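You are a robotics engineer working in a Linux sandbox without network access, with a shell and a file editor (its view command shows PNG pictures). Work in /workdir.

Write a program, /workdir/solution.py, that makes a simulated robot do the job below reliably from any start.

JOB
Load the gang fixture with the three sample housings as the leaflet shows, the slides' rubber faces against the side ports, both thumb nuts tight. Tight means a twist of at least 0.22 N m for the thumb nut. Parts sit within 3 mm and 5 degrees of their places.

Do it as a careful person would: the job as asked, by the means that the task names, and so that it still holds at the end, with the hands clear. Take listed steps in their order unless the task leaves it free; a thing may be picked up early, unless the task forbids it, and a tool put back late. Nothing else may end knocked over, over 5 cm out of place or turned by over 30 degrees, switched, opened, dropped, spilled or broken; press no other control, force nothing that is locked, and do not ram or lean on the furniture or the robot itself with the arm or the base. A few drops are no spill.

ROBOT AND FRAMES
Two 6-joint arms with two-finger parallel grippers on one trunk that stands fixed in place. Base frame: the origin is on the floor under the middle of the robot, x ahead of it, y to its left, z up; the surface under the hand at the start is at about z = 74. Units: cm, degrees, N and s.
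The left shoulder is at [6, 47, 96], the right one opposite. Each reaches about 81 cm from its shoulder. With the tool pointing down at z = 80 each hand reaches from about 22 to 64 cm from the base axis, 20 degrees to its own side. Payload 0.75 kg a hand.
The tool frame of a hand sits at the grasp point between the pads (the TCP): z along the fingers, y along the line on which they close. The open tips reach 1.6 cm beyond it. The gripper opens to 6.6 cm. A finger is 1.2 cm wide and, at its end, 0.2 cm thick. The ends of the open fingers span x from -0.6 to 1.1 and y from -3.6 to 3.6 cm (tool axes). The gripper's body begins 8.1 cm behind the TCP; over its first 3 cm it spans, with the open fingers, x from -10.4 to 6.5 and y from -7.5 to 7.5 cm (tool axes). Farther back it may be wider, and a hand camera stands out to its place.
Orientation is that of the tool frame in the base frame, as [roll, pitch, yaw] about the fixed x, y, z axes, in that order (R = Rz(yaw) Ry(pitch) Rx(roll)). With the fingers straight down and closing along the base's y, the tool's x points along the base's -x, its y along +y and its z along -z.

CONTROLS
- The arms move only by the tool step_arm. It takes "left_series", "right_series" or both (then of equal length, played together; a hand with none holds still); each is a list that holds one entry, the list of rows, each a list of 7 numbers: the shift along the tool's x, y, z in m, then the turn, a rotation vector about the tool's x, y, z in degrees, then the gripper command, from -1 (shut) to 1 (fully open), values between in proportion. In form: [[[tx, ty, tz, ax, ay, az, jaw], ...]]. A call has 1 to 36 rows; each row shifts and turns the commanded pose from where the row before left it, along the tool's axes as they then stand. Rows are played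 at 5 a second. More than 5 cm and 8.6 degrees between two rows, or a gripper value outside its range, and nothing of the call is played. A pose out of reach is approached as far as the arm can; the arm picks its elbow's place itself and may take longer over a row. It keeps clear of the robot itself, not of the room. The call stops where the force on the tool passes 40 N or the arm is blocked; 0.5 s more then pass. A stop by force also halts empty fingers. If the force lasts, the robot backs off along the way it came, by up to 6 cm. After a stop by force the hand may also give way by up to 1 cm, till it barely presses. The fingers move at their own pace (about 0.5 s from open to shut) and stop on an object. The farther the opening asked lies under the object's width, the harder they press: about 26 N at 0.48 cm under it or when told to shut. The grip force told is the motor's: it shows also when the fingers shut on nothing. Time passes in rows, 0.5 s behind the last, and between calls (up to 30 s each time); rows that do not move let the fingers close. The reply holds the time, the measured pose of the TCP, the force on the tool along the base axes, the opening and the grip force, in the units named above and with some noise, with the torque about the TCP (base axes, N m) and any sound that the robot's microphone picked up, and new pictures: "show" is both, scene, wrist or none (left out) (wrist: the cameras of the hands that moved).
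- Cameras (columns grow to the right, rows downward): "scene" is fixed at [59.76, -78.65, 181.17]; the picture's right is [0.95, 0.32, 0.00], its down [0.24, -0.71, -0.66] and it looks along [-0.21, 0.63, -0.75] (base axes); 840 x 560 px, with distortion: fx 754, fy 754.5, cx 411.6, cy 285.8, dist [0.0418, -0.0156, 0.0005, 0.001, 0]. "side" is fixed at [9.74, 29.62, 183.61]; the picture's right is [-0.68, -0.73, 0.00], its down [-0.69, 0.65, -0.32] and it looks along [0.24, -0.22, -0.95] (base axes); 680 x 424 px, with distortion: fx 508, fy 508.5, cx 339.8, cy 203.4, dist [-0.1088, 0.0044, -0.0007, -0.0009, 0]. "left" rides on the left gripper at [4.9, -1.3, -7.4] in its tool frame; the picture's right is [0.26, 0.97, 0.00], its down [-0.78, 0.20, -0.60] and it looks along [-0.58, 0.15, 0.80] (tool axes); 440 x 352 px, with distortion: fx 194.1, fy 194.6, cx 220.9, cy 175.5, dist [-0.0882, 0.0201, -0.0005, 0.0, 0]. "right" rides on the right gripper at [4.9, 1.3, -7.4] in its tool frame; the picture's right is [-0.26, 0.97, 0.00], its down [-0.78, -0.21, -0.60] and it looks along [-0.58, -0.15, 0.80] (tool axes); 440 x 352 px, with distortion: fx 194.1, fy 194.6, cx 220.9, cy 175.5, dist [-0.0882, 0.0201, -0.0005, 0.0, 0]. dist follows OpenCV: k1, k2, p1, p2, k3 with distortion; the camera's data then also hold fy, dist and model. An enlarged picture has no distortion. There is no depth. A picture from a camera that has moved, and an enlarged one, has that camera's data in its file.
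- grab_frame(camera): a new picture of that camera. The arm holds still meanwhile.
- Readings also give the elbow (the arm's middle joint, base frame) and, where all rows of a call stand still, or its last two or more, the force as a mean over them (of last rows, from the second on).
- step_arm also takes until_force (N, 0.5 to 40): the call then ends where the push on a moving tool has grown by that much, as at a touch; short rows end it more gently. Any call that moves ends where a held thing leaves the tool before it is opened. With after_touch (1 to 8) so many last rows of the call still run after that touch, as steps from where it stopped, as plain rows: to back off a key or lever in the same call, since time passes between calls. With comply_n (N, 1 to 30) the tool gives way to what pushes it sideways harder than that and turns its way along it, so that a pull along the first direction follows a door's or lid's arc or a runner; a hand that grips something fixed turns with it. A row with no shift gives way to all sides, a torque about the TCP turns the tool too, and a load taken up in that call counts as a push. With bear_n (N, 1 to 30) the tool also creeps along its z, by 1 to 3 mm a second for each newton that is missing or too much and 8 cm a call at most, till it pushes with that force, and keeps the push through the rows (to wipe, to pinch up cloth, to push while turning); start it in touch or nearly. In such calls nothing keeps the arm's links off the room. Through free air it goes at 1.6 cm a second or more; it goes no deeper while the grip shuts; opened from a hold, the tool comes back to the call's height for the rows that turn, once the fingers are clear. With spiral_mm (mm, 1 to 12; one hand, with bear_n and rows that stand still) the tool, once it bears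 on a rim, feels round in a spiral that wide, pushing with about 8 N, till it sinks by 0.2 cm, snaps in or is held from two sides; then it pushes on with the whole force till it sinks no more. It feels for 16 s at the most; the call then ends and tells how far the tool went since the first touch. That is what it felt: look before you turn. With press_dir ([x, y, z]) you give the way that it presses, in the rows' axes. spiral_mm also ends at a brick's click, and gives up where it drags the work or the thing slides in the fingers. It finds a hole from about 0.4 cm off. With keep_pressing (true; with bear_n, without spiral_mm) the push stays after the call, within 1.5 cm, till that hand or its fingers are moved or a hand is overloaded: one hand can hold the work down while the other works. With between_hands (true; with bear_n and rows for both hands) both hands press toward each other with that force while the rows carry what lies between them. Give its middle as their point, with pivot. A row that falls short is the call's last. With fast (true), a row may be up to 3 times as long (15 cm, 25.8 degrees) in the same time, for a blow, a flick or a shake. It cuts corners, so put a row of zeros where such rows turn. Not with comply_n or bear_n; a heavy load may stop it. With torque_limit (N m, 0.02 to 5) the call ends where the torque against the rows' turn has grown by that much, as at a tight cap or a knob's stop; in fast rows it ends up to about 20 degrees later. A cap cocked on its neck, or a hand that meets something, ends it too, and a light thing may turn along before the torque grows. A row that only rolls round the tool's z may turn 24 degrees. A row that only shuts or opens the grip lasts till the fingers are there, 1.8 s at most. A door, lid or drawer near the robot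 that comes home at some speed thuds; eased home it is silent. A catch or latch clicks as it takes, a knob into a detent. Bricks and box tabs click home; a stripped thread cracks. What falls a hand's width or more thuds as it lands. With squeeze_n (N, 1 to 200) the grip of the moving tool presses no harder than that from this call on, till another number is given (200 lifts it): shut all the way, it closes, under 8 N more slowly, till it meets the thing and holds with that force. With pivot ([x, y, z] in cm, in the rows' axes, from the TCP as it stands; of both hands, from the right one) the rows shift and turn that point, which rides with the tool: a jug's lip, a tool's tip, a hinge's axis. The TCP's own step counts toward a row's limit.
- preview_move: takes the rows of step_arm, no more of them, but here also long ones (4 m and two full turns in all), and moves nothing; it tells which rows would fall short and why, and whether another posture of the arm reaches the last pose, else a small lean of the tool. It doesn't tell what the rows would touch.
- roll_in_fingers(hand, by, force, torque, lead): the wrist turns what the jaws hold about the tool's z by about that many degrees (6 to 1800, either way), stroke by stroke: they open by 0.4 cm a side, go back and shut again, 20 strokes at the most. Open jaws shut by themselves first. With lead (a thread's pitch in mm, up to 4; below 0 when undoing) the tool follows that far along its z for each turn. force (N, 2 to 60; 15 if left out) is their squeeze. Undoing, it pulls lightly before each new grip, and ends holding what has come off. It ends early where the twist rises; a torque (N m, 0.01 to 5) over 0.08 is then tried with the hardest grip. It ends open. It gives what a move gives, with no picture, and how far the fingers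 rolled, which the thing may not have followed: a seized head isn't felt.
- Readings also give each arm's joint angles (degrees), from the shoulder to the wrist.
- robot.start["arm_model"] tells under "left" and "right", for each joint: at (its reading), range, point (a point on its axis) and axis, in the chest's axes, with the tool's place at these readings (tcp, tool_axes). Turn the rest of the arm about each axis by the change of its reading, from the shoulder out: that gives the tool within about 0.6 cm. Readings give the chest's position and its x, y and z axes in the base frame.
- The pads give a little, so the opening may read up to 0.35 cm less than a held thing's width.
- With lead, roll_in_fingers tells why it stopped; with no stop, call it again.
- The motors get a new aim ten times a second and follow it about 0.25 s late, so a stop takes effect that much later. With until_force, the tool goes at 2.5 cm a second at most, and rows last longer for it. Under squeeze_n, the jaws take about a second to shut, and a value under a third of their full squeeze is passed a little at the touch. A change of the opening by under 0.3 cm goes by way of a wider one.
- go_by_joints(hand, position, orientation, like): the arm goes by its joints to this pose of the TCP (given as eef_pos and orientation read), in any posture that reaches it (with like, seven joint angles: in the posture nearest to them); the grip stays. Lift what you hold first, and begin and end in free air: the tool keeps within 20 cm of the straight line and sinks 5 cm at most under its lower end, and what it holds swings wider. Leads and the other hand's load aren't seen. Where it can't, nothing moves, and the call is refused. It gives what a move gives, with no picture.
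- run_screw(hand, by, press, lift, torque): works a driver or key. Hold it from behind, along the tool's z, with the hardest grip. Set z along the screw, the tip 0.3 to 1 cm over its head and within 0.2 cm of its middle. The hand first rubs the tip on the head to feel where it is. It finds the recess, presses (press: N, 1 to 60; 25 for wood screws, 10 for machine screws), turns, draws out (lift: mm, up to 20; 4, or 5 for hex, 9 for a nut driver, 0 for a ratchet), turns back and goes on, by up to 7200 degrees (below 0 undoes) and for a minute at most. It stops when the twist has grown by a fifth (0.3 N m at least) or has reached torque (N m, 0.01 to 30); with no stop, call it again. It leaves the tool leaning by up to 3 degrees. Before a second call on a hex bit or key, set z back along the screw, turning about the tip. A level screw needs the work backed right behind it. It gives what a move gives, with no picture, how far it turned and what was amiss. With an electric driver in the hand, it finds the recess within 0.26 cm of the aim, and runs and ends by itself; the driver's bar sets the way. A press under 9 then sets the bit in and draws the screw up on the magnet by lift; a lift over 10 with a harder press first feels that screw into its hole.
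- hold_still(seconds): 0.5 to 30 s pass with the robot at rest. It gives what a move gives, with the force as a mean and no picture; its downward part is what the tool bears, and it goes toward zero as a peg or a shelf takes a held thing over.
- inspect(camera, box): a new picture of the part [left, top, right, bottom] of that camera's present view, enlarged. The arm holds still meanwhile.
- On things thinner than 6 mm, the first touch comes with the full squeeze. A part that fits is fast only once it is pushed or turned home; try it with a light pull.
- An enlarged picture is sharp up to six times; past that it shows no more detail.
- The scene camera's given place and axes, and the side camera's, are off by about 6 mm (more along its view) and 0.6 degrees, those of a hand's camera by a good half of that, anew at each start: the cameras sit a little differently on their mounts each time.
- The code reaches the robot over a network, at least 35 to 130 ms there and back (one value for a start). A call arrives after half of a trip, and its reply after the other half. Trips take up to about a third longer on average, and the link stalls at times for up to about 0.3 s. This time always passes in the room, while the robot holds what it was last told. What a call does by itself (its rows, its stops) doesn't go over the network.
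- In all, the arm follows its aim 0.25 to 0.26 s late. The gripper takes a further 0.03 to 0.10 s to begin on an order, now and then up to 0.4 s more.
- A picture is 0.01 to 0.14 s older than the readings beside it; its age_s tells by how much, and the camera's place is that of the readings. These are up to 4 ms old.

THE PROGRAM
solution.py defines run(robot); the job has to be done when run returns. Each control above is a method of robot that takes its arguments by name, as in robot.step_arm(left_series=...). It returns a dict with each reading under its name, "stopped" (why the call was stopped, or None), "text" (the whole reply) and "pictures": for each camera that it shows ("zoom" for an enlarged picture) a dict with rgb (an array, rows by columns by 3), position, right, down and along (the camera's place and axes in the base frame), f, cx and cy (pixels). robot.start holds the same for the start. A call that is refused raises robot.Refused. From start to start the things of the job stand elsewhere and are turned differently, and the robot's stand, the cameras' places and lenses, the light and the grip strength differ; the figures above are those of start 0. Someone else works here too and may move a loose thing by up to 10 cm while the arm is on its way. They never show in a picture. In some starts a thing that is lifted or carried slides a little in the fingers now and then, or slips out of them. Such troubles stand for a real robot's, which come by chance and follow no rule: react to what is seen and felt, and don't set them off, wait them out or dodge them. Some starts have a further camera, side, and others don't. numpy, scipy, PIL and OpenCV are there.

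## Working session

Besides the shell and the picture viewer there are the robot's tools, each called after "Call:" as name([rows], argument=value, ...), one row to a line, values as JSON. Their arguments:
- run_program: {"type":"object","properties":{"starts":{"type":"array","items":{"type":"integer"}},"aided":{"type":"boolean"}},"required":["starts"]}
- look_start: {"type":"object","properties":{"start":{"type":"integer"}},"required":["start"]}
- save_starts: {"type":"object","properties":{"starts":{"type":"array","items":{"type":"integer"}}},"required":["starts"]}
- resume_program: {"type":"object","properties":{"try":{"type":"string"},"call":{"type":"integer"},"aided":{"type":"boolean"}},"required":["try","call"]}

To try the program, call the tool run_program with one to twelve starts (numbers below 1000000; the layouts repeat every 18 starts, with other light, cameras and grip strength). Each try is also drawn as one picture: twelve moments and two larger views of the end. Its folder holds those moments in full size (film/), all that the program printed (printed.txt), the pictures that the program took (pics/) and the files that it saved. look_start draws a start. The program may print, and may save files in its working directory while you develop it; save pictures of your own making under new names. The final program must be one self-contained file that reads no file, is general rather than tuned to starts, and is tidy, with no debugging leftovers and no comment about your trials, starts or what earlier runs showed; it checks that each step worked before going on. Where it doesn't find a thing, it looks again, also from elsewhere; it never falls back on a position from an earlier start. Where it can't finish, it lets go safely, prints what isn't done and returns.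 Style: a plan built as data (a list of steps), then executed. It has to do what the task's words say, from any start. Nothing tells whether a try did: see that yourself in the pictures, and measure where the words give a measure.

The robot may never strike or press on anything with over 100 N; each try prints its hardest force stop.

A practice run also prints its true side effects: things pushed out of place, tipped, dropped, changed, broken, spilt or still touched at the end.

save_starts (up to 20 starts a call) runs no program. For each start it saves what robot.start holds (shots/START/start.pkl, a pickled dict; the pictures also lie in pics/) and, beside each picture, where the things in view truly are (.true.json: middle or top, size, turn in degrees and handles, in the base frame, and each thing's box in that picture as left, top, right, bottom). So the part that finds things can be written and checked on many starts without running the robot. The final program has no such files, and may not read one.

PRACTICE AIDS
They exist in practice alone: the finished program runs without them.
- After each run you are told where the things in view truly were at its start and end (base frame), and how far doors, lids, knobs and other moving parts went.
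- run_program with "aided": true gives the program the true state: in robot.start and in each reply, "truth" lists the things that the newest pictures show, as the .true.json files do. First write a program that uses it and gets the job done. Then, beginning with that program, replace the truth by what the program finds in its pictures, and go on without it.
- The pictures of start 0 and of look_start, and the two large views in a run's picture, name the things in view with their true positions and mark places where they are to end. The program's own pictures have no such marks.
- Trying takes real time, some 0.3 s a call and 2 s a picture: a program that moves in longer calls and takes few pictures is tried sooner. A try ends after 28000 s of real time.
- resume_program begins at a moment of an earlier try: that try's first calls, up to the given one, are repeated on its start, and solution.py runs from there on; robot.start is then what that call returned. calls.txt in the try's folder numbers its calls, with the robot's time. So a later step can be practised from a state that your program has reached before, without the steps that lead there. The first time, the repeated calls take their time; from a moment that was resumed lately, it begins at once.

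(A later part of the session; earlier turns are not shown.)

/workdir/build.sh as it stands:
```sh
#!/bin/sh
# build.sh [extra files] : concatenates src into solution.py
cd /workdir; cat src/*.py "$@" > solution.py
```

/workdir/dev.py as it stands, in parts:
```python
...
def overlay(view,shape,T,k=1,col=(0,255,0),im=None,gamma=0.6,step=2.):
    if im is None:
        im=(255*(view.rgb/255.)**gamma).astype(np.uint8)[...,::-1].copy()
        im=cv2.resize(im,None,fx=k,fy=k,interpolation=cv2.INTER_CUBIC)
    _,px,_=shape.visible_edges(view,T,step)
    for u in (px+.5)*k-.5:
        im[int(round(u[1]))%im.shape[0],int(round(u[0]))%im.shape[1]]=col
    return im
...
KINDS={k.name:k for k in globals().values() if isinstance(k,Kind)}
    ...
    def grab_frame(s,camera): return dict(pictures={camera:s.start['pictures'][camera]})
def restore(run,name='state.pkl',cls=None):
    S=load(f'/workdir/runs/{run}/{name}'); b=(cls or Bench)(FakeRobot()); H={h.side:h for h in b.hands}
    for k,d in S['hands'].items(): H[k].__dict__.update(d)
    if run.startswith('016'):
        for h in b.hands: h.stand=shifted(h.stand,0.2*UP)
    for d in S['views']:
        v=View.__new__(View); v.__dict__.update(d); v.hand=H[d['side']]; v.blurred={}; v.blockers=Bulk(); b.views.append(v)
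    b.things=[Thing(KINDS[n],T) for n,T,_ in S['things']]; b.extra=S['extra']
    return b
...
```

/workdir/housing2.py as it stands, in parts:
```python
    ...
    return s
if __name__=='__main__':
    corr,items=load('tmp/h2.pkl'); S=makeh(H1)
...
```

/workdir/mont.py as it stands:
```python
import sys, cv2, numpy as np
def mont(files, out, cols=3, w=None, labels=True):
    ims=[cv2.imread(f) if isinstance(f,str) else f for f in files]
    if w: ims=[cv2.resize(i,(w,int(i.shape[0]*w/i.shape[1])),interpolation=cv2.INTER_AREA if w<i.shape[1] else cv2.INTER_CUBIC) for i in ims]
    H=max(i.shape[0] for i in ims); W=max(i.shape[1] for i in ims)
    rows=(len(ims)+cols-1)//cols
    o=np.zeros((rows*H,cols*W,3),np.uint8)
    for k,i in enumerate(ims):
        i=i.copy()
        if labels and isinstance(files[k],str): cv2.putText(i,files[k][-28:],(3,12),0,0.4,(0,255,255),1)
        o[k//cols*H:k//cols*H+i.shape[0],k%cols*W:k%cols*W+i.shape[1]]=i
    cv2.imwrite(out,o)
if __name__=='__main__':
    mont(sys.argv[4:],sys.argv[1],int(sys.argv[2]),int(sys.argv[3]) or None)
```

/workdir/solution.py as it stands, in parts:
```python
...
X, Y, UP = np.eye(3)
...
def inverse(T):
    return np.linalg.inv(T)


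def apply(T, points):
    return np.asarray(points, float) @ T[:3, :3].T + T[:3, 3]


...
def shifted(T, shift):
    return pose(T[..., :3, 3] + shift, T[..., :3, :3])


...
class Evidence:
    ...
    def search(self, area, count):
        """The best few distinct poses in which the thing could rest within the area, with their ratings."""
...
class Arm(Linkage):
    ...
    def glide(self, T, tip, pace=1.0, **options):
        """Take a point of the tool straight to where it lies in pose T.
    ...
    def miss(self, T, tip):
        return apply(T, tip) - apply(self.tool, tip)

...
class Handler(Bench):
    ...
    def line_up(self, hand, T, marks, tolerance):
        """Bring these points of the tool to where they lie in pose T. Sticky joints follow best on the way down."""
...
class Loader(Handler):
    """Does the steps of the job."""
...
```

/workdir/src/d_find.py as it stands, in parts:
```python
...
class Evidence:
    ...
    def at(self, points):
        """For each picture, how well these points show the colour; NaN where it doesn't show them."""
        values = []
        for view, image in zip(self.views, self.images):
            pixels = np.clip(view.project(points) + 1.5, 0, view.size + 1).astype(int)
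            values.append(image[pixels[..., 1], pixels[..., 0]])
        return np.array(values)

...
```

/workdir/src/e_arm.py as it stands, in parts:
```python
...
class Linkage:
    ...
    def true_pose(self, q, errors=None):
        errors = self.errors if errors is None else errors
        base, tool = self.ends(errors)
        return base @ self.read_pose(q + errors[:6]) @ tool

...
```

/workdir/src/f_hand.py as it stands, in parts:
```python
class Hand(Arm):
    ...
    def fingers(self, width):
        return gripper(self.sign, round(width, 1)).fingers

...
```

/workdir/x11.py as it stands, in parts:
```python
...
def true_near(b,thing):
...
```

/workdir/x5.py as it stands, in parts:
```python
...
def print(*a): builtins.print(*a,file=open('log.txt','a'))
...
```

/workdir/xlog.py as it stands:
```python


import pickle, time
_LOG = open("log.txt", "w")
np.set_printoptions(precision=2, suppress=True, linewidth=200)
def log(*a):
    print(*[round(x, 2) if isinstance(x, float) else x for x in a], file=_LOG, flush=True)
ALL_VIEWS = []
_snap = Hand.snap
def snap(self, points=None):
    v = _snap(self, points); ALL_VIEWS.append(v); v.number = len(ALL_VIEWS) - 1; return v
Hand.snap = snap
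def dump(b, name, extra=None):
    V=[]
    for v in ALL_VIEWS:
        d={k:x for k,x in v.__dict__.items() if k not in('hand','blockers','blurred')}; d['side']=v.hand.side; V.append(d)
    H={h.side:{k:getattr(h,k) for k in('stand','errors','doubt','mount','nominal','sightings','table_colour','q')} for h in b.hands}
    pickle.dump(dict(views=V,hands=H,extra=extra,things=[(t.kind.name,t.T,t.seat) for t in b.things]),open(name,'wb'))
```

Call:
run_program(starts=[0,12], aided=true)

```text
start 0: the program ran to its end; ended at 334 s after 248 calls; force stops 0; side effects: fx sleeve is still touched; picture: runs/021_start0/film.png
truly, at the start (base frame, cm): sample housing middle [49.6, 31.9, 79.2], turned 170.0 degrees; blanking slide middle [35.0, -14.3, 79.9], turned -89.0 degrees; sealing sleeve middle [27.8, -2.7, 74.9], turned -15.0 degrees; test nipple middle [34.6, -29.0, 75.8], turned -110.0 degrees; sample housing middle [48.3, 44.1, 79.2], turned -173.0 degrees; blanking slide middle [39.8, -14.2, 79.9], turned -89.0 degrees; sealing sleeve middle [28.8, -10.3, 74.9], turned -6.0 degrees; test nipple middle [64.6, -12.3, 75.8], turned 161.0 degrees; sample housing middle [45.9, 54.2, 79.2], turned 1.0 degrees; blanking slide middle [44.6, -14.2, 79.9], turned -89.0 degrees; sealing sleeve middle [52.1, -15.1, 74.9], turned 171.0 degrees; test nipple middle [35.5, -21.6, 75.8], turned 15.0 degrees; clamp bar middle [33.5, 10.1, 74.6], turned -92.0 degrees; thumb nut middle [33.9, 34.8, 74.9], turned -1.0 degrees; thumb nut middle [33.9, 45.8, 74.9], turned 168.0 degrees; slide holder middle [39.9, -14.2, 75.5], turned -89.0 degrees
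truly, at the end (base frame, cm): sample housing middle [45.5, 20.0, 81.4], turned -180.0 degrees; blanking slide middle [53.6, 11.0, 81.5], turned -90.0 degrees; sealing sleeve middle [45.9, 20.0, 88.3], turned -15.0 degrees; test nipple middle [34.6, -29.0, 75.8], turned -110.0 degrees; sample housing middle [45.5, 1.9, 81.4], turned 179.0 degrees; blanking slide middle [53.6, 20.0, 81.5], turned -90.0 degrees; sealing sleeve middle [28.8, -10.3, 74.9], turned -6.0 degrees; test nipple middle [64.6, -12.3, 75.8], turned 161.0 degrees; sample housing middle [45.6, 10.9, 81.4], turned -180.0 degrees; blanking slide middle [53.6, 2.0, 81.5], turned -90.0 degrees; sealing sleeve middle [52.1, -15.1, 74.9], turned 171.0 degrees; test nipple middle [35.5, -21.6, 75.8], turned 15.0 degrees; clamp bar middle [28.0, 17.3, 74.6], turned 90.0 degrees; thumb nut middle [33.9, 34.8, 74.9], turned -1.0 degrees; thumb nut middle [33.9, 45.8, 74.9], turned 168.0 degrees; leaflet middle [73.4, 15.9, 87.3], turned -92.0 degrees
truly, parts that move: brown mailer left wall top turns from 90 (shut) to 0 (open) degrees: 0 at the start, 0 to 0 on the way, 0 at the end
, line 1661, in move
    try: _move(self,carry)
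         ~~~~~^^^^^^^^^^^^
  File "solution.py", line 1563, in move
    self.put(carry)
    ~~~~~~~~^^^^^^^
  File "solution.py", line 1513, in put
    raise Trouble(f"the {seat.name} does not go in")
<run_path>.Trouble: the left sleeve does not go in

start 12: the program ran to its end; ended at 264 s after 202 calls; force stops 0; side effects: fx slide is still touched; picture: runs/021_start12/film.png
truly, at the start (base frame, cm): sample housing middle [50.0, 30.0, 79.2], turned -178.0 degrees; blanking slide middle [37.2, -19.8, 79.9], turned -83.0 degrees; sealing sleeve middle [54.2, -17.4, 74.9], turned 50.0 degrees; test nipple middle [28.6, -34.4, 75.8], turned 22.0 degrees; sample housing middle [51.5, 39.2, 79.2], turned 178.0 degrees; blanking slide middle [42.0, -19.3, 79.9], turned -83.0 degrees; sealing sleeve middle [62.8, -21.9, 74.9], turned -89.0 degrees; test nipple middle [27.6, -28.3, 75.8], turned -143.0 degrees; sample housing middle [46.7, 49.3, 79.2], turned -6.0 degrees; blanking slide middle [46.7, -18.7, 79.9], turned -83.0 degrees; sealing sleeve middle [30.2, -13.1, 74.9], turned -151.0 degrees; test nipple middle [33.9, -34.4, 75.8], turned 116.0 degrees; clamp bar middle [24.4, 14.6, 74.6], turned -73.0 degrees; thumb nut middle [37.2, 33.7, 74.9], turned 116.0 degrees; thumb nut middle [27.2, 37.0, 74.9], turned -108.0 degrees; slide holder middle [42.0, -19.2, 75.5], turned -83.0 degrees
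truly, at the end (base frame, cm): sample housing middle [40.4, 6.0, 81.4], turned 179.0 degrees; blanking slide middle [37.2, -19.8, 79.9], turned -83.0 degrees; sealing sleeve middle [54.2, -17.4, 74.9], turned 50.0 degrees; test nipple middle [28.6, -34.4, 75.8], turned 22.0 degrees; sample housing middle [40.6, -3.1, 81.4], turned -180.0 degrees; blanking slide middle [42.0, -19.3, 79.9], turned -83.0 degrees; sealing sleeve middle [62.8, -21.9, 74.9], turned -89.0 degrees; test nipple middle [27.6, -28.3, 75.8], turned -143.0 degrees; sample housing middle [40.6, 14.9, 81.4], turned -180.0 degrees; blanking slide middle [48.5, 6.3, 94.0], turned -90.0 degrees; sealing sleeve middle [30.2, -13.1, 74.9], turned -151.0 degrees; test nipple middle [33.9, -34.4, 75.8], turned 116.0 degrees; clamp bar middle [28.9, 24.6, 74.6], turned -105.0 degrees; thumb nut middle [37.2, 33.7, 74.9], turned 116.0 degrees; thumb nut middle [27.2, 37.0, 74.9], turned -108.0 degrees; leaflet middle [72.6, 5.2, 87.3], turned -79.0 degrees
 line 1661, in move
    try: _move(self,carry)
         ~~~~~^^^^^^^^^^^^
  File "solution.py", line 1563, in move
    self.put(carry)
    ~~~~~~~~^^^^^^^
  File "solution.py", line 1513, in put
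    raise Trouble(f"the {seat.name} does not go in")
<run_path>.Trouble: the middle slide does not go in
```

```bash
cd /workdir && cut -c1-150 runs/021_start0/log.txt | sed -n '/STEP 6/,$p' | grep -v "^  File\|^    [a-z~]"; cut -c1-150 runs/021_start12/log.txt | sed -n '/STEP 6/,/Traceback/p'
```

```text
STEP 6 load middle slide t 121.0 cpu 7.82
   carry left slide [-11.91 -25.26   0.58] to middle slide [6.65 0.   2.2 ] tilt 30 w 1.2 cost 3.38 t 121.0
      look 15 slide [-0.02 -0.13 -0.03  0.06  0.05 -0.03] 0.78 295
      line up [-0.05 -0.1   0.05]
      width 1.15 1.2 [-0.05 -0.13  0.06]
      look 16 slide [ 0.02  0.18  0.08 -0.67  0.48 -0.55] 0.94 274
      look 17 fixture [ 0.03 -0.09  0.11 -0.04 -0.16  0.06] 0.85 371
      line up [-0.03  0.    0.  ]
      insert 7.66 [-0.23 -0.05 -7.65] [2.9, -0.5, 1.7]
      insert 6.06 [-0.3   0.05 -6.21] [2.4, 0.0, 1.4]
      insert 4.46 [ 0.04  0.26 -4.58] [1.3, -0.5, 1.8]
      insert 2.86 [-0.03 -0.01 -2.86] [1.1, -1.1, 2.7]
      insert 1.26 [-0.04 -0.02 -1.38] [-1.6, 0.4, 1.6]
      insert -0.8 [-0.11  0.04  0.09] [-0.3, 1.3, 8.3]
      look 18 slide [ 0.02 -0.06 -0.21 -0.05  0.   -0.27] 0.79 296
      put off 0.22 0.27
      TRUTH slide centre [6.63 0.13 7.47] believed [6.65 0.   7.5 ] foot 2.2 yaw -90.0 tilt 0
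STEP 7 load left slide t 154.9 cpu 9.46
   carry left slide [ -7.15 -25.23   0.61] to left slide [6.65 9.   2.2 ] tilt 42 w 1.2 cost 6.35 t 154.9
      look 19 slide [ 0.05 -0.09 -0.06  0.06 -0.04  0.23] 0.75 296
      line up [ 0.02 -0.01  0.05]
      width 1.14 1.2 [ 0.06 -0.01  0.08]
      look 20 slide [ 0.03  0.12  0.09 -0.01  0.09 -0.32] 0.81 244
      look 21 fixture [-0.02 -0.04  0.02 -0.07 -0.04  0.09] 0.75 154
      line up [-0.02  0.07  0.05]
      insert 7.66 [-0.12  0.02 -7.78] [1.4, 0.0, 1.3]
      insert 6.06 [-0.23  0.05 -6.17] [1.3, -0.2, 1.4]
      insert 4.46 [-0.05  0.16 -4.6 ] [1.3, 0.1, 1.1]
      insert 2.86 [-0.06  0.04 -2.94] [-0.7, 0.5, 1.7]
      insert 1.26 [-0.07  0.05 -1.33] [0.8, 0.7, 2.0]
      insert -0.8 [-0.12  0.11  0.01] [-2.3, 2.7, 9.0]
      look 22 slide [ 0.09 -0.19 -0.1  -0.23 -0.57 -0.14] 0.76 298
      put off 0.23 0.63
      TRUTH slide centre [6.63 9.13 7.47] believed [6.65 9.   7.5 ] foot 2.2 yaw -90.0 tilt 0
STEP 8 load right slide t 187.3 cpu 10.45
   carry right slide [ -2.34 -25.19   0.55] to right slide [ 6.65 -9.    2.2 ] tilt 48 w 1.2 cost 7.56 t 6.2
      look 23 slide [-0.04 -0.08 -0.01  0.01 -0.14 -0.92] 0.65 291
      line up [0.02 0.   0.01]
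      width 1.17 1.2 [ 0.08 -0.04  0.04]
      look 24 slide [-0.03 -0.03  0.08  0.04 -0.54  0.46] 0.58 96
      look 25 fixture [-0.07 -0.04  0.07  0.15 -0.11 -0.01] 0.88 137
      line up [-0.08  0.11  0.07]
      line up [0.19 0.08 0.52]
      line up [-0.03 -0.02  0.33]
      insert 7.66 [-0.16 -0.05 -8.02] [14.8, 10.5, -1.8]
      insert 6.06 [-0.23 -0.1  -6.87] [16.7, 11.1, -2.9]
      look 26 slide [ 0.01 -0.01  0.01 -0.25 -0.49 -0.12] 0.63 103
      look 27 fixture [-0.09 -0.05  0.05  0.17 -0.1   0.03] 0.89 157
      line up [0.02 0.05 0.01]
      insert 7.66 [-0.14  0.04 -7.77] [16.4, 11.8, -1.8]
      insert 6.06 [-0.22  0.03 -6.66] [12.9, 9.3, -2.5]
      insert 4.46 [-0.07  0.02 -4.62] [-2.5, -1.5, 0.7]
      insert 2.86 [-0.27 -0.4  -3.94] [-12.2, -8.2, 2.1]
      look 28 slide [-0.01  0.   -0.04 -0.39  0.14  0.14] 0.6 98
      look 29 fixture [-0.1  -0.03  0.05  0.15 -0.04  0.06] 0.9 156
      line up [-0.08  0.14 -0.06]
      line up [ 0.04 -0.02 -0.04]
      insert 7.66 [-0.15 -0.11 -7.76] [2.9, 1.8, 0.6]
      insert 6.06 [-0.21 -0.21 -6.45] [3.2, 2.9, 1.0]
      insert 4.46 [-0.13 -0.09 -4.7 ] [6.5, 5.5, 0.0]
      insert 2.86 [-0.18 -0.19 -3.66] [2.0, 0.6, 4.9]
      insert 1.26 [-0.2   0.04 -1.46] [3.1, 1.7, 1.7]
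      insert -0.8 [-0.21 -0.02  0.07] [-0.4, -3.8, 5.8]
      look 30 slide [ 0.03 -0.06 -0.02 -0.02  0.01 -0.34] 0.67 292
      put off 0.06 0.34
      TRUTH slide centre [ 6.63 -8.87  7.47] believed [ 6.65 -9.    7.5 ] foot 2.2 yaw -90.0 tilt 0
STEP 9 load left sleeve t 260.4 cpu 12.7
   carry left sleeve [-19.23 -13.76   0.  ] to left sleeve [-0.97  9.    9.29] tilt 0 w 2.8 cost 0.18 t 192.1
      look 31 sleeve [ 0.01  0.07  0.02 -0.06 -0.11 -0.  ] 0.95 300
      line up [ 0.01 -0.11 -0.06]
      width 2.63 2.8 [ 0.1  -0.17 -0.01]
      look 32 sleeve [-0.05  0.14  0.05 -0.5  -0.05  0.03] 0.92 218
      look 33 housing [ 0.    0.09  0.14 -0.03  0.13 -0.25] 0.69 388
      line up [ 0.03  0.15 -0.03]
      line up [-0.06  0.04 -0.08]
      insert -0.8 [-0.1   0.01 -0.37] [-4.1, 1.9, 18.6]
      look 34 sleeve [-0.02  0.03  0.08 -3.99 -2.49  0.03] 0.95 231
      look 35 housing [ 0.01  0.07  0.12 -0.36  0.18  0.  ] 0.69 387
      line up [-0.1   0.14 -0.08]
      line up [-0.11  0.04 -0.07]
      line up [ 0.09 -0.03  0.03]
      insert -0.8 [ 0.03 -0.04 -0.42] [-3.2, 3.0, 15.9]
      look 36 sleeve [ 0.    0.    0.   -0.05  0.01 -0.  ] 0.96 230
      look 37 housing [-0.13  0.13  0.11 -0.04  0.2  -0.1 ] 0.69 372
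      line up [ 0.17 -0.14  0.14]
      line up [ 0.16 -0.09  0.01]
      line up [-0.06  0.02 -0.1 ]
      insert -0.8 [ 0.02 -0.07 -0.45] [-3.0, 2.0, 15.9]
      look 38 sleeve [-0.   -0.   -0.   -0.06 -0.07  0.  ] 0.97 232
      look 39 housing [-0.12  0.09  0.1  -0.06  0.11 -0.45] 0.68 363
      line up [-0.03  0.06  0.03]
      insert -0.8 [-0.19  0.09 -0.45] [-1.1, -0.4, 18.7]
      TRUTH sleeve centre [-1.07  9.13 14.27] believed [-1.02  8.98 14.63] foot 13.4 yaw -15.0 tilt 0
Traceback (most recent call last):
<run_path>.Trouble: the left sleeve does not go in

STEP 6 load middle slide t 166.3 cpu 8.9
   carry right slide [  4.71 -24.66   0.58] to middle slide [6.65 0.   2.2 ] tilt 42 w 1.2 cost 6.05 t 5.3
      look 23 slide [ 0.11 -0.03 -0.04 -0.16 -0.58  0.16] 0.52 144
      line up [0.05 0.02 0.02]
      width 1.12 1.2 [ 0.05 -0.02  0.  ]
      look 24 slide [-0.01 -0.11 -0.04 -2.12 -0.69  0.46] 0.55 84
      look 25 fixture [-0.05 -0.02 -0.02 -0.2   0.24 -0.07] 0.75 321
      line up [-0.14  0.25  0.33]
      line up [ 0.13 -0.16 -0.16]
      line up [-0.02  0.    0.27]
      insert 7.66 [-0.21  0.   -7.79] [14.6, 12.8, -1.4]
      insert 6.06 [-0.34 -0.11 -6.85] [12.1, 9.9, -0.1]
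      insert 4.46 [-0.12 -0.01 -4.63] [1.8, 0.5, 2.0]
      insert 2.86 [-0.12 -0.43 -3.8 ] [5.7, 2.8, 7.8]
      look 26 slide [ 0.   -0.02  0.04 -0.25 -0.26 -0.29] 0.54 86
      look 27 fixture [-0.04 -0.05  0.01 -0.16  0.11 -0.02] 0.79 243
      line up [-0.05 -0.04  0.4 ]
      insert 7.66 [-0.22  0.03 -7.45] [14.4, 12.3, -0.9]
      insert 6.06 [-0.19 -0.03 -6.56] [11.5, 10.0, -1.1]
      insert 4.46 [-0.01 -0.02 -4.29] [1.9, 1.5, 1.0]
      insert 2.86 [-0.2 -0.4 -3.8] [4.3, 2.7, 9.2]
      look 28 slide [-0.    0.   -0.02 -0.    0.44  0.12] 0.51 78
      look 29 fixture [-0.06 -0.03 -0.02 -0.15  0.18 -0.13] 0.68 204
      line up [-0.01 -0.04  0.37]
      insert 7.66 [-0.23  0.02 -8.18] [12.4, 10.6, -0.2]
      insert 6.06 [-0.11  0.04 -6.14] [-6.8, -6.7, -1.5]
      insert 4.46 [-0.18 -0.09 -4.96] [4.5, 3.5, 0.9]
      insert 2.86 [-0.17 -0.49 -3.83] [3.4, 3.1, 5.2]
      look 30 slide [-0.    0.   -0.    0.02  0.16  0.09] 0.52 80
      look 31 fixture [-0.02 -0.   -0.01 -0.11  0.19  0.05] 0.68 196
      line up [-0.22 -0.04 -0.11]
      line up [0.06 0.15 0.31]
      line up [ 0.05 -0.02  0.05]
      insert 7.66 [-0.08  0.01 -7.65] [15.4, 13.0, -0.3]
      insert 6.06 [-0.04 -0.   -6.17] [2.5, 1.9, 1.3]
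      insert 4.46 [ 0.01  0.   -4.36] [3.8, 2.8, -0.2]
      insert 2.86 [-0.12 -0.35 -3.8 ] [5.0, 3.3, 7.2]
      TRUTH slide centre [ 7.09 -0.02 19.97] believed [ 6.57  0.05 19.62] foot 14.6 yaw -90.0 tilt 2
Traceback (most recent call last):
```

```bash
cd /workdir && cat > show.py <<'E'
from dev import *
import sys
def show(run,nums,out='tmp/show.png',k=1.5,cols=3,name='state.pkl'):
    b=restore(run,name); ims=[]
    for n in nums:
        v=b.views[n]; im=None
        if hasattr(v,'fitted'):
            name_,T0,T1=v.fitted; tool=v.hand.true_pose(v.q); v.blockers=v.hand.fingers(v.width).at(tool)
            im=overlay(v,KINDS[name_].shape,T0,k,(255,0,255),step=5); im=overlay(v,KINDS[name_].shape,T1,k,im=im,step=3)
        else: im=cv2.resize((255*(v.rgb/255.)**.6).astype(np.uint8)[...,::-1].copy(),None,fx=k,fy=k)
        im=cv2.resize(im,(int(440*k),int(352*k))); cv2.putText(im,str(n),(5,20),0,.7,(0,255,255),2); ims.append(im)
    while len(ims)%cols: ims.append(0*ims[0])
    cv2.imwrite(out,np.vstack([np.hstack(ims[i:i+cols]) for i in range(0,len(ims),cols)]))
if __name__=='__main__':
    n=[int(x) for x in sys.argv[2:]]; show(sys.argv[1],n,cols=min(3,len(n)) if len(n)!=4 else 2,k=1.25 if len(n) not in(1,2,4) else 1.6)
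E
python3 show.py 021_start12 23 24 25 && cp tmp/show.png tmp/a.png && python3 show.py 021_start0 16 24 25 32 33 34 && python3 -c "
import cv2,numpy as np
cv2.imwrite('tmp/show.png',np.vstack([cv2.imread('tmp/a.png'),cv2.imread('tmp/show.png')]))"
```

```text
(no output)
```

View /workdir/tmp/show.png

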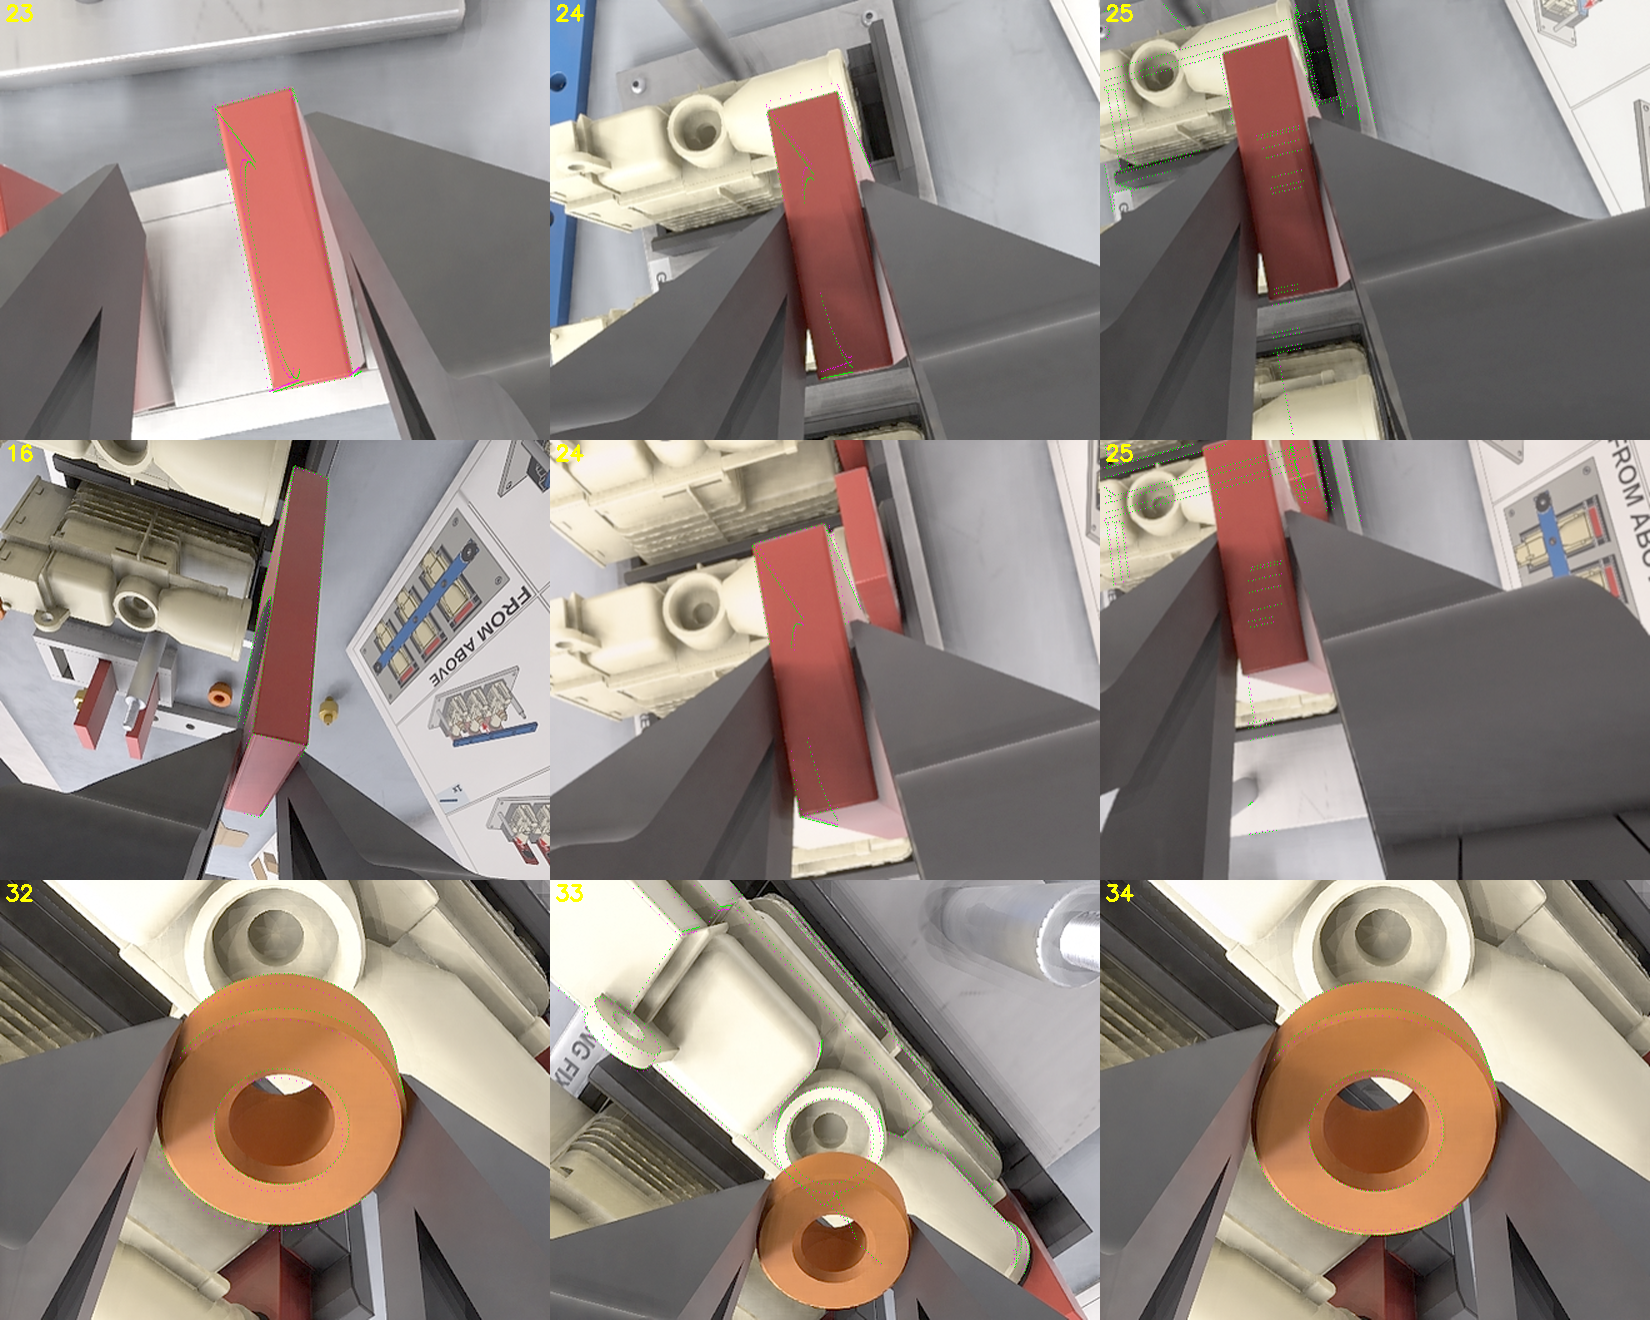

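```bash
cd /workdir && cat > resume.sh <<'E'
#!/bin/sh
# resume.sh RUN STEP [LAST] [extra files]: builds a solution that goes on from that step, prints the call
cd /workdir; R=$1; S=$2; L=${3:-99}; shift; shift; shift
./build.sh xlog.py x11.py "$@"; echo "RESUME='/workdir/runs/$R/step$S.pkl'; LAST=$L" >> solution.py
python3 - $R $S <<'P'
import sys,re
R,S=sys.argv[1:]
t=float(re.search(rf'STEP {S} .* t ([\d.]+) cpu',open(f'/workdir/runs/{R}/log.txt').read()).group(1))
L=[l.split() for l in open(f'/workdir/runs/{R}/calls.txt')]
k=[l for l in L if float(l[1])<=t+.051 and l[3]=='step_arm'][-1]; print('call',k)
P
E
chmod +x resume.sh
cat > x12.py <<'E'
def insert(self, hand, seat, target):
    thing = hand.load
    tool, marks = target @ inverse(thing.held), apply(thing.held, seat.marks)
    tip = marks.mean(0)
    self.line_up(hand, shifted(tool, seat.entry + 0.45 * UP), marks, 0.1)
    for height in [.3,0,-.3,-.6,-.9,-1.2,-1.5,-1.8,-2.0]:
        hand.glide(shifted(tool, height * UP), tip, 0.6, free=False)
        log("      insert", height, hand.miss(tool, tip), hand.reply[hand.side + "_contact_force"], hand.reply['text'][-80:].replace('\n',' ') if 'click' in hand.reply['text'] else '')
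        true_near(self,thing)
    self.robot.inspect(camera='scene',box=[430,200,570,293])
    return True
Loader.insert=insert
E
./resume.sh 021_start0 9 13 x12.py
```

```text
call ['184', '260.4', 's', 'step_arm']
```

Call:
resume_program(try="021_start0", call=184, aided=true)

```text
start 0: the program ran to its end; ended at 358 s after 92 calls; force stops 0; side effects: none; picture: runs/022_start0/film.png
truly, at the start (base frame, cm): sample housing middle [49.6, 31.9, 79.2], turned 170.0 degrees; blanking slide middle [35.0, -14.3, 79.9], turned -89.0 degrees; sealing sleeve middle [27.8, -2.7, 74.9], turned -15.0 degrees; test nipple middle [34.6, -29.0, 75.8], turned -110.0 degrees; sample housing middle [48.3, 44.1, 79.2], turned -173.0 degrees; blanking slide middle [39.8, -14.2, 79.9], turned -89.0 degrees; sealing sleeve middle [28.8, -10.3, 74.9], turned -6.0 degrees; test nipple middle [64.6, -12.3, 75.8], turned 161.0 degrees; sample housing middle [45.9, 54.2, 79.2], turned 1.0 degrees; blanking slide middle [44.6, -14.2, 79.9], turned -89.0 degrees; sealing sleeve middle [52.1, -15.1, 74.9], turned 171.0 degrees; test nipple middle [35.5, -21.6, 75.8], turned 15.0 degrees; clamp bar middle [33.5, 10.1, 74.6], turned -92.0 degrees; thumb nut middle [33.9, 34.8, 74.9], turned -1.0 degrees; thumb nut middle [33.9, 45.8, 74.9], turned 168.0 degrees; slide holder middle [39.9, -14.2, 75.5], turned -89.0 degrees
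truly, at the end (base frame, cm): sample housing middle [45.6, 19.9, 81.4], turned 180.0 degrees; blanking slide middle [53.6, 11.0, 81.5], turned -90.0 degrees; sealing sleeve middle [46.1, 19.9, 84.3], turned -15.0 degrees; test nipple middle [34.6, -29.0, 75.8], turned -110.0 degrees; sample housing middle [45.4, 2.0, 81.4], turned 180.0 degrees; blanking slide middle [53.6, 20.0, 81.5], turned -90.0 degrees; sealing sleeve middle [46.1, 10.9, 84.8], turned -31.0 degrees; test nipple middle [64.6, -12.3, 75.8], turned 161.0 degrees; sample housing middle [45.6, 11.0, 81.4], turned 180.0 degrees; blanking slide middle [53.6, 2.0, 81.5], turned -90.0 degrees; sealing sleeve middle [52.1, -15.1, 74.9], turned 171.0 degrees; test nipple middle [35.5, -21.6, 75.8], turned 15.0 degrees; clamp bar middle [28.0, 17.3, 74.6], turned 90.0 degrees; thumb nut middle [33.9, 34.8, 74.9], turned -1.0 degrees; thumb nut middle [33.9, 45.8, 74.9], turned 168.0 degrees; leaflet middle [73.4, 15.9, 87.3], turned -92.0 degrees
truly, parts that move: brown mailer left wall top turns from 90 (shut) to 0 (open) degrees: 0 at the start, 0 to 0 on the way, 0 at the end; brown mailer left inner wall turns from 90 (shut) to 0 (open) degrees: 0 at the start, 0 to 0 on the way, 0 at the end
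 line 1661, in move
    try: _move(self,carry)
         ~~~~~^^^^^^^^^^^^
  File "solution.py", line 1563, in move
    self.put(carry)
    ~~~~~~~~^^^^^^^
  File "solution.py", line 1522, in put
    raise Lost(thing, hand, "is not where it was put")
<run_path>.Lost: a sleeve is not where it was put
```

```bash
cd /workdir && cut -c1-150 runs/022_start0/log.txt | grep -v "^  File\|^    [a-z~]"; ls runs/022_start0/pics | tail -8;  python3 show.py 022_start0 3 4 5 6 7 
```

```text
/workdir/runs/022_start0
STEP 9 load left sleeve t 258.8 cpu 1.58
   carry left sleeve [-19.23 -13.76   0.  ] to left sleeve [-0.97  9.    9.29] tilt 0 w 2.8 cost 0.18 t 258.8
      look 0 sleeve [ 0.01  0.07  0.03 -0.09 -0.1  -0.  ] 0.96 304
      line up [-0.   -0.03  0.03]
      width 2.61 2.8 [ 0.   -0.    0.11]
      look 1 sleeve [-0.    0.05  0.03 -0.22  0.01 -0.  ] 0.92 227
      look 2 housing [-0.02 -0.03  0.15  0.04  0.28  0.08] 0.67 374
      line up [-0.14  0.06 -0.13]
      line up [ 0.11 -0.01 -0.07]
      line up [ 0.12 -0.09 -0.05]
      line up [ 0.04 -0.   -0.04]
      insert 0.3 [ 0.03 -0.01 -0.48] [1.0, 0.1, 5.5] 
      TRUTH sleeve centre [-0.97  9.03 10.77] believed [-0.95  9.2  14.8 ] foot 9.9 yaw -15.0 tilt 0
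      insert 0 [ 0.02 -0.01 -0.47] [1.0, 0.5, 8.4] 
      TRUTH sleeve centre [-0.97  9.03 10.77] believed [-0.95  9.2  14.8 ] foot 9.9 yaw -15.0 tilt 0
      insert -0.3 [ 0.01 -0.   -0.46] [-0.5, 0.5, 10.8] 
      TRUTH sleeve centre [-0.97  9.03 10.77] believed [-0.95  9.2  14.8 ] foot 9.9 yaw -15.0 tilt 0
      insert -0.6 [-0.02  0.02 -0.44] [-0.1, 0.6, 15.5] 
      TRUTH sleeve centre [-0.87  9.03 10.77] believed [-0.95  9.2  14.8 ] foot 9.9 yaw -15.0 tilt 0
      insert -0.9 [-0.03  0.03 -0.44] [-2.0, 0.7, 20.9] 
      TRUTH sleeve centre [-0.87  9.03 10.77] believed [-0.95  9.2  14.8 ] foot 9.8 yaw -15.0 tilt 0
      insert -1.2 [-0.04  0.03 -0.44] [-2.6, 3.4, 22.3] 
      TRUTH sleeve centre [-0.87  9.03 10.77] believed [-0.95  9.2  14.8 ] foot 9.8 yaw -15.0 tilt 0
      insert -1.5 [-0.05  0.05 -0.42] [-4.5, 4.1, 26.0] 
      TRUTH sleeve centre [-0.87  9.03 10.77] believed [-0.95  9.2  14.8 ] foot 9.8 yaw -15.0 tilt 0
      insert -1.8 [-0.06  0.06 -0.41] [-6.0, 3.7, 30.5] 
      TRUTH sleeve centre [-0.87  9.03 10.77] believed [-0.95  9.2  14.8 ] foot 9.8 yaw -15.0 tilt 0
      insert -2.0 [-0.08  0.06 -0.41] [-13.1, 8.8, 31.0] 
      TRUTH sleeve centre [-0.87  9.03 10.77] believed [-0.95  9.2  14.8 ] foot 9.8 yaw -15.0 tilt 0
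      look 3 sleeve [ 0.06 -0.08 -0.09 -0.06 -0.26 -0.  ] 0.92 289
      put off 0.14 0.26
      TRUTH sleeve centre [-0.87  9.03 10.27] believed [-0.97  9.   10.21] foot 9.3 yaw -15.0 tilt 0
STEP 10 load middle sleeve t 311.3 cpu 3.63
   carry left sleeve [-18.3  -21.36   0.  ] to middle sleeve [-0.97  0.    9.29] tilt 20 w 2.8 cost 1.18 t 311.3
      look 4 sleeve [ 0.03  0.    0.05 -0.08 -0.11  0.02] 0.91 301
      line up [ 0.03  0.08 -0.1 ]
      width 2.68 2.8 [ 0.16 -0.21  0.32]
      look 5 sleeve [ 0.    0.08  0.03 -0.78  0.12  0.12] 0.89 278
      look 6 housing [ 0.02 -0.12  0.09 -0.41 -0.09  0.32] 0.65 455
      line up [ 0.09  0.04 -0.02]
      line up [ 0.01  0.07 -0.16]
      insert 0.3 [-0.19  0.08 -0.85] [-2.4, 0.9, 8.4] 
      TRUTH sleeve centre [-0.67 -0.17 11.07] believed [-0.61  0.11 15.1 ] foot 10.2 yaw -20.0 tilt 1
      insert 0 [-0.21  0.11 -0.84] [-3.7, 3.4, 11.9] 
      TRUTH sleeve centre [-0.67 -0.17 11.07] believed [-0.61  0.11 15.1 ] foot 10.2 yaw -20.0 tilt 1
      insert -0.3 [-0.24  0.14 -0.83] [-3.3, 3.1, 15.8] 
      TRUTH sleeve centre [-0.67 -0.17 11.07] believed [-0.61  0.11 15.1 ] foot 10.1 yaw -20.0 tilt 1
      insert -0.6 [-0.25  0.18 -0.82] [-6.2, 6.6, 16.4] 
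      TRUTH sleeve centre [-0.67 -0.27 11.07] believed [-0.61  0.11 15.1 ] foot 10.1 yaw -21.0 tilt 1
      insert -0.9 [-0.26  0.24 -0.84] [-8.1, 7.4, 21.4] 
      TRUTH sleeve centre [-0.67 -0.27 11.07] believed [-0.61  0.11 15.1 ] foot 10.1 yaw -20.0 tilt 1
      insert -1.2 [-0.26  0.39 -0.88] [-8.8, 6.7, 23.4] 
      TRUTH sleeve centre [-0.67 -0.47 11.07] believed [-0.61  0.11 15.1 ] foot 10.2 yaw -20.0 tilt 2
      insert -1.5 [-0.23  0.54 -0.86] [-12.0, 10.0, 24.2] 
      TRUTH sleeve centre [-0.67 -0.57 11.07] believed [-0.61  0.11 15.1 ] foot 10.2 yaw -20.0 tilt 2
      insert -1.8 [-0.22  0.82 -0.87] [-13.1, 8.8, 25.8] 
      TRUTH sleeve centre [-0.67 -0.87 11.17] believed [-0.61  0.11 15.1 ] foot 10.2 yaw -20.0 tilt 2
      insert -2.0 [-0.25  1.07 -0.89] [-9.8, 5.5, 28.7] 
      TRUTH sleeve centre [-0.77 -1.17 11.17] believed [-0.61  0.11 15.1 ] foot 10.2 yaw -21.0 tilt 3
      look 7 sleeve [-0.05  0.34 -0.05 -0.69 -0.09 -0.01] 0.41 122
      TRUTH sleeve centre [-0.87  0.03 10.77] believed [-0.95 -0.11 10.31] foot 9.0 yaw -31.0 tilt 34
Traceback (most recent call last):
<run_path>.Lost: a sleeve is not where it was put

305_scene.json
305_scene.png
306_zoom.json
306_zoom.png
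311_zoom.json
311_zoom.png
312_scene.json
312_scene.png
```

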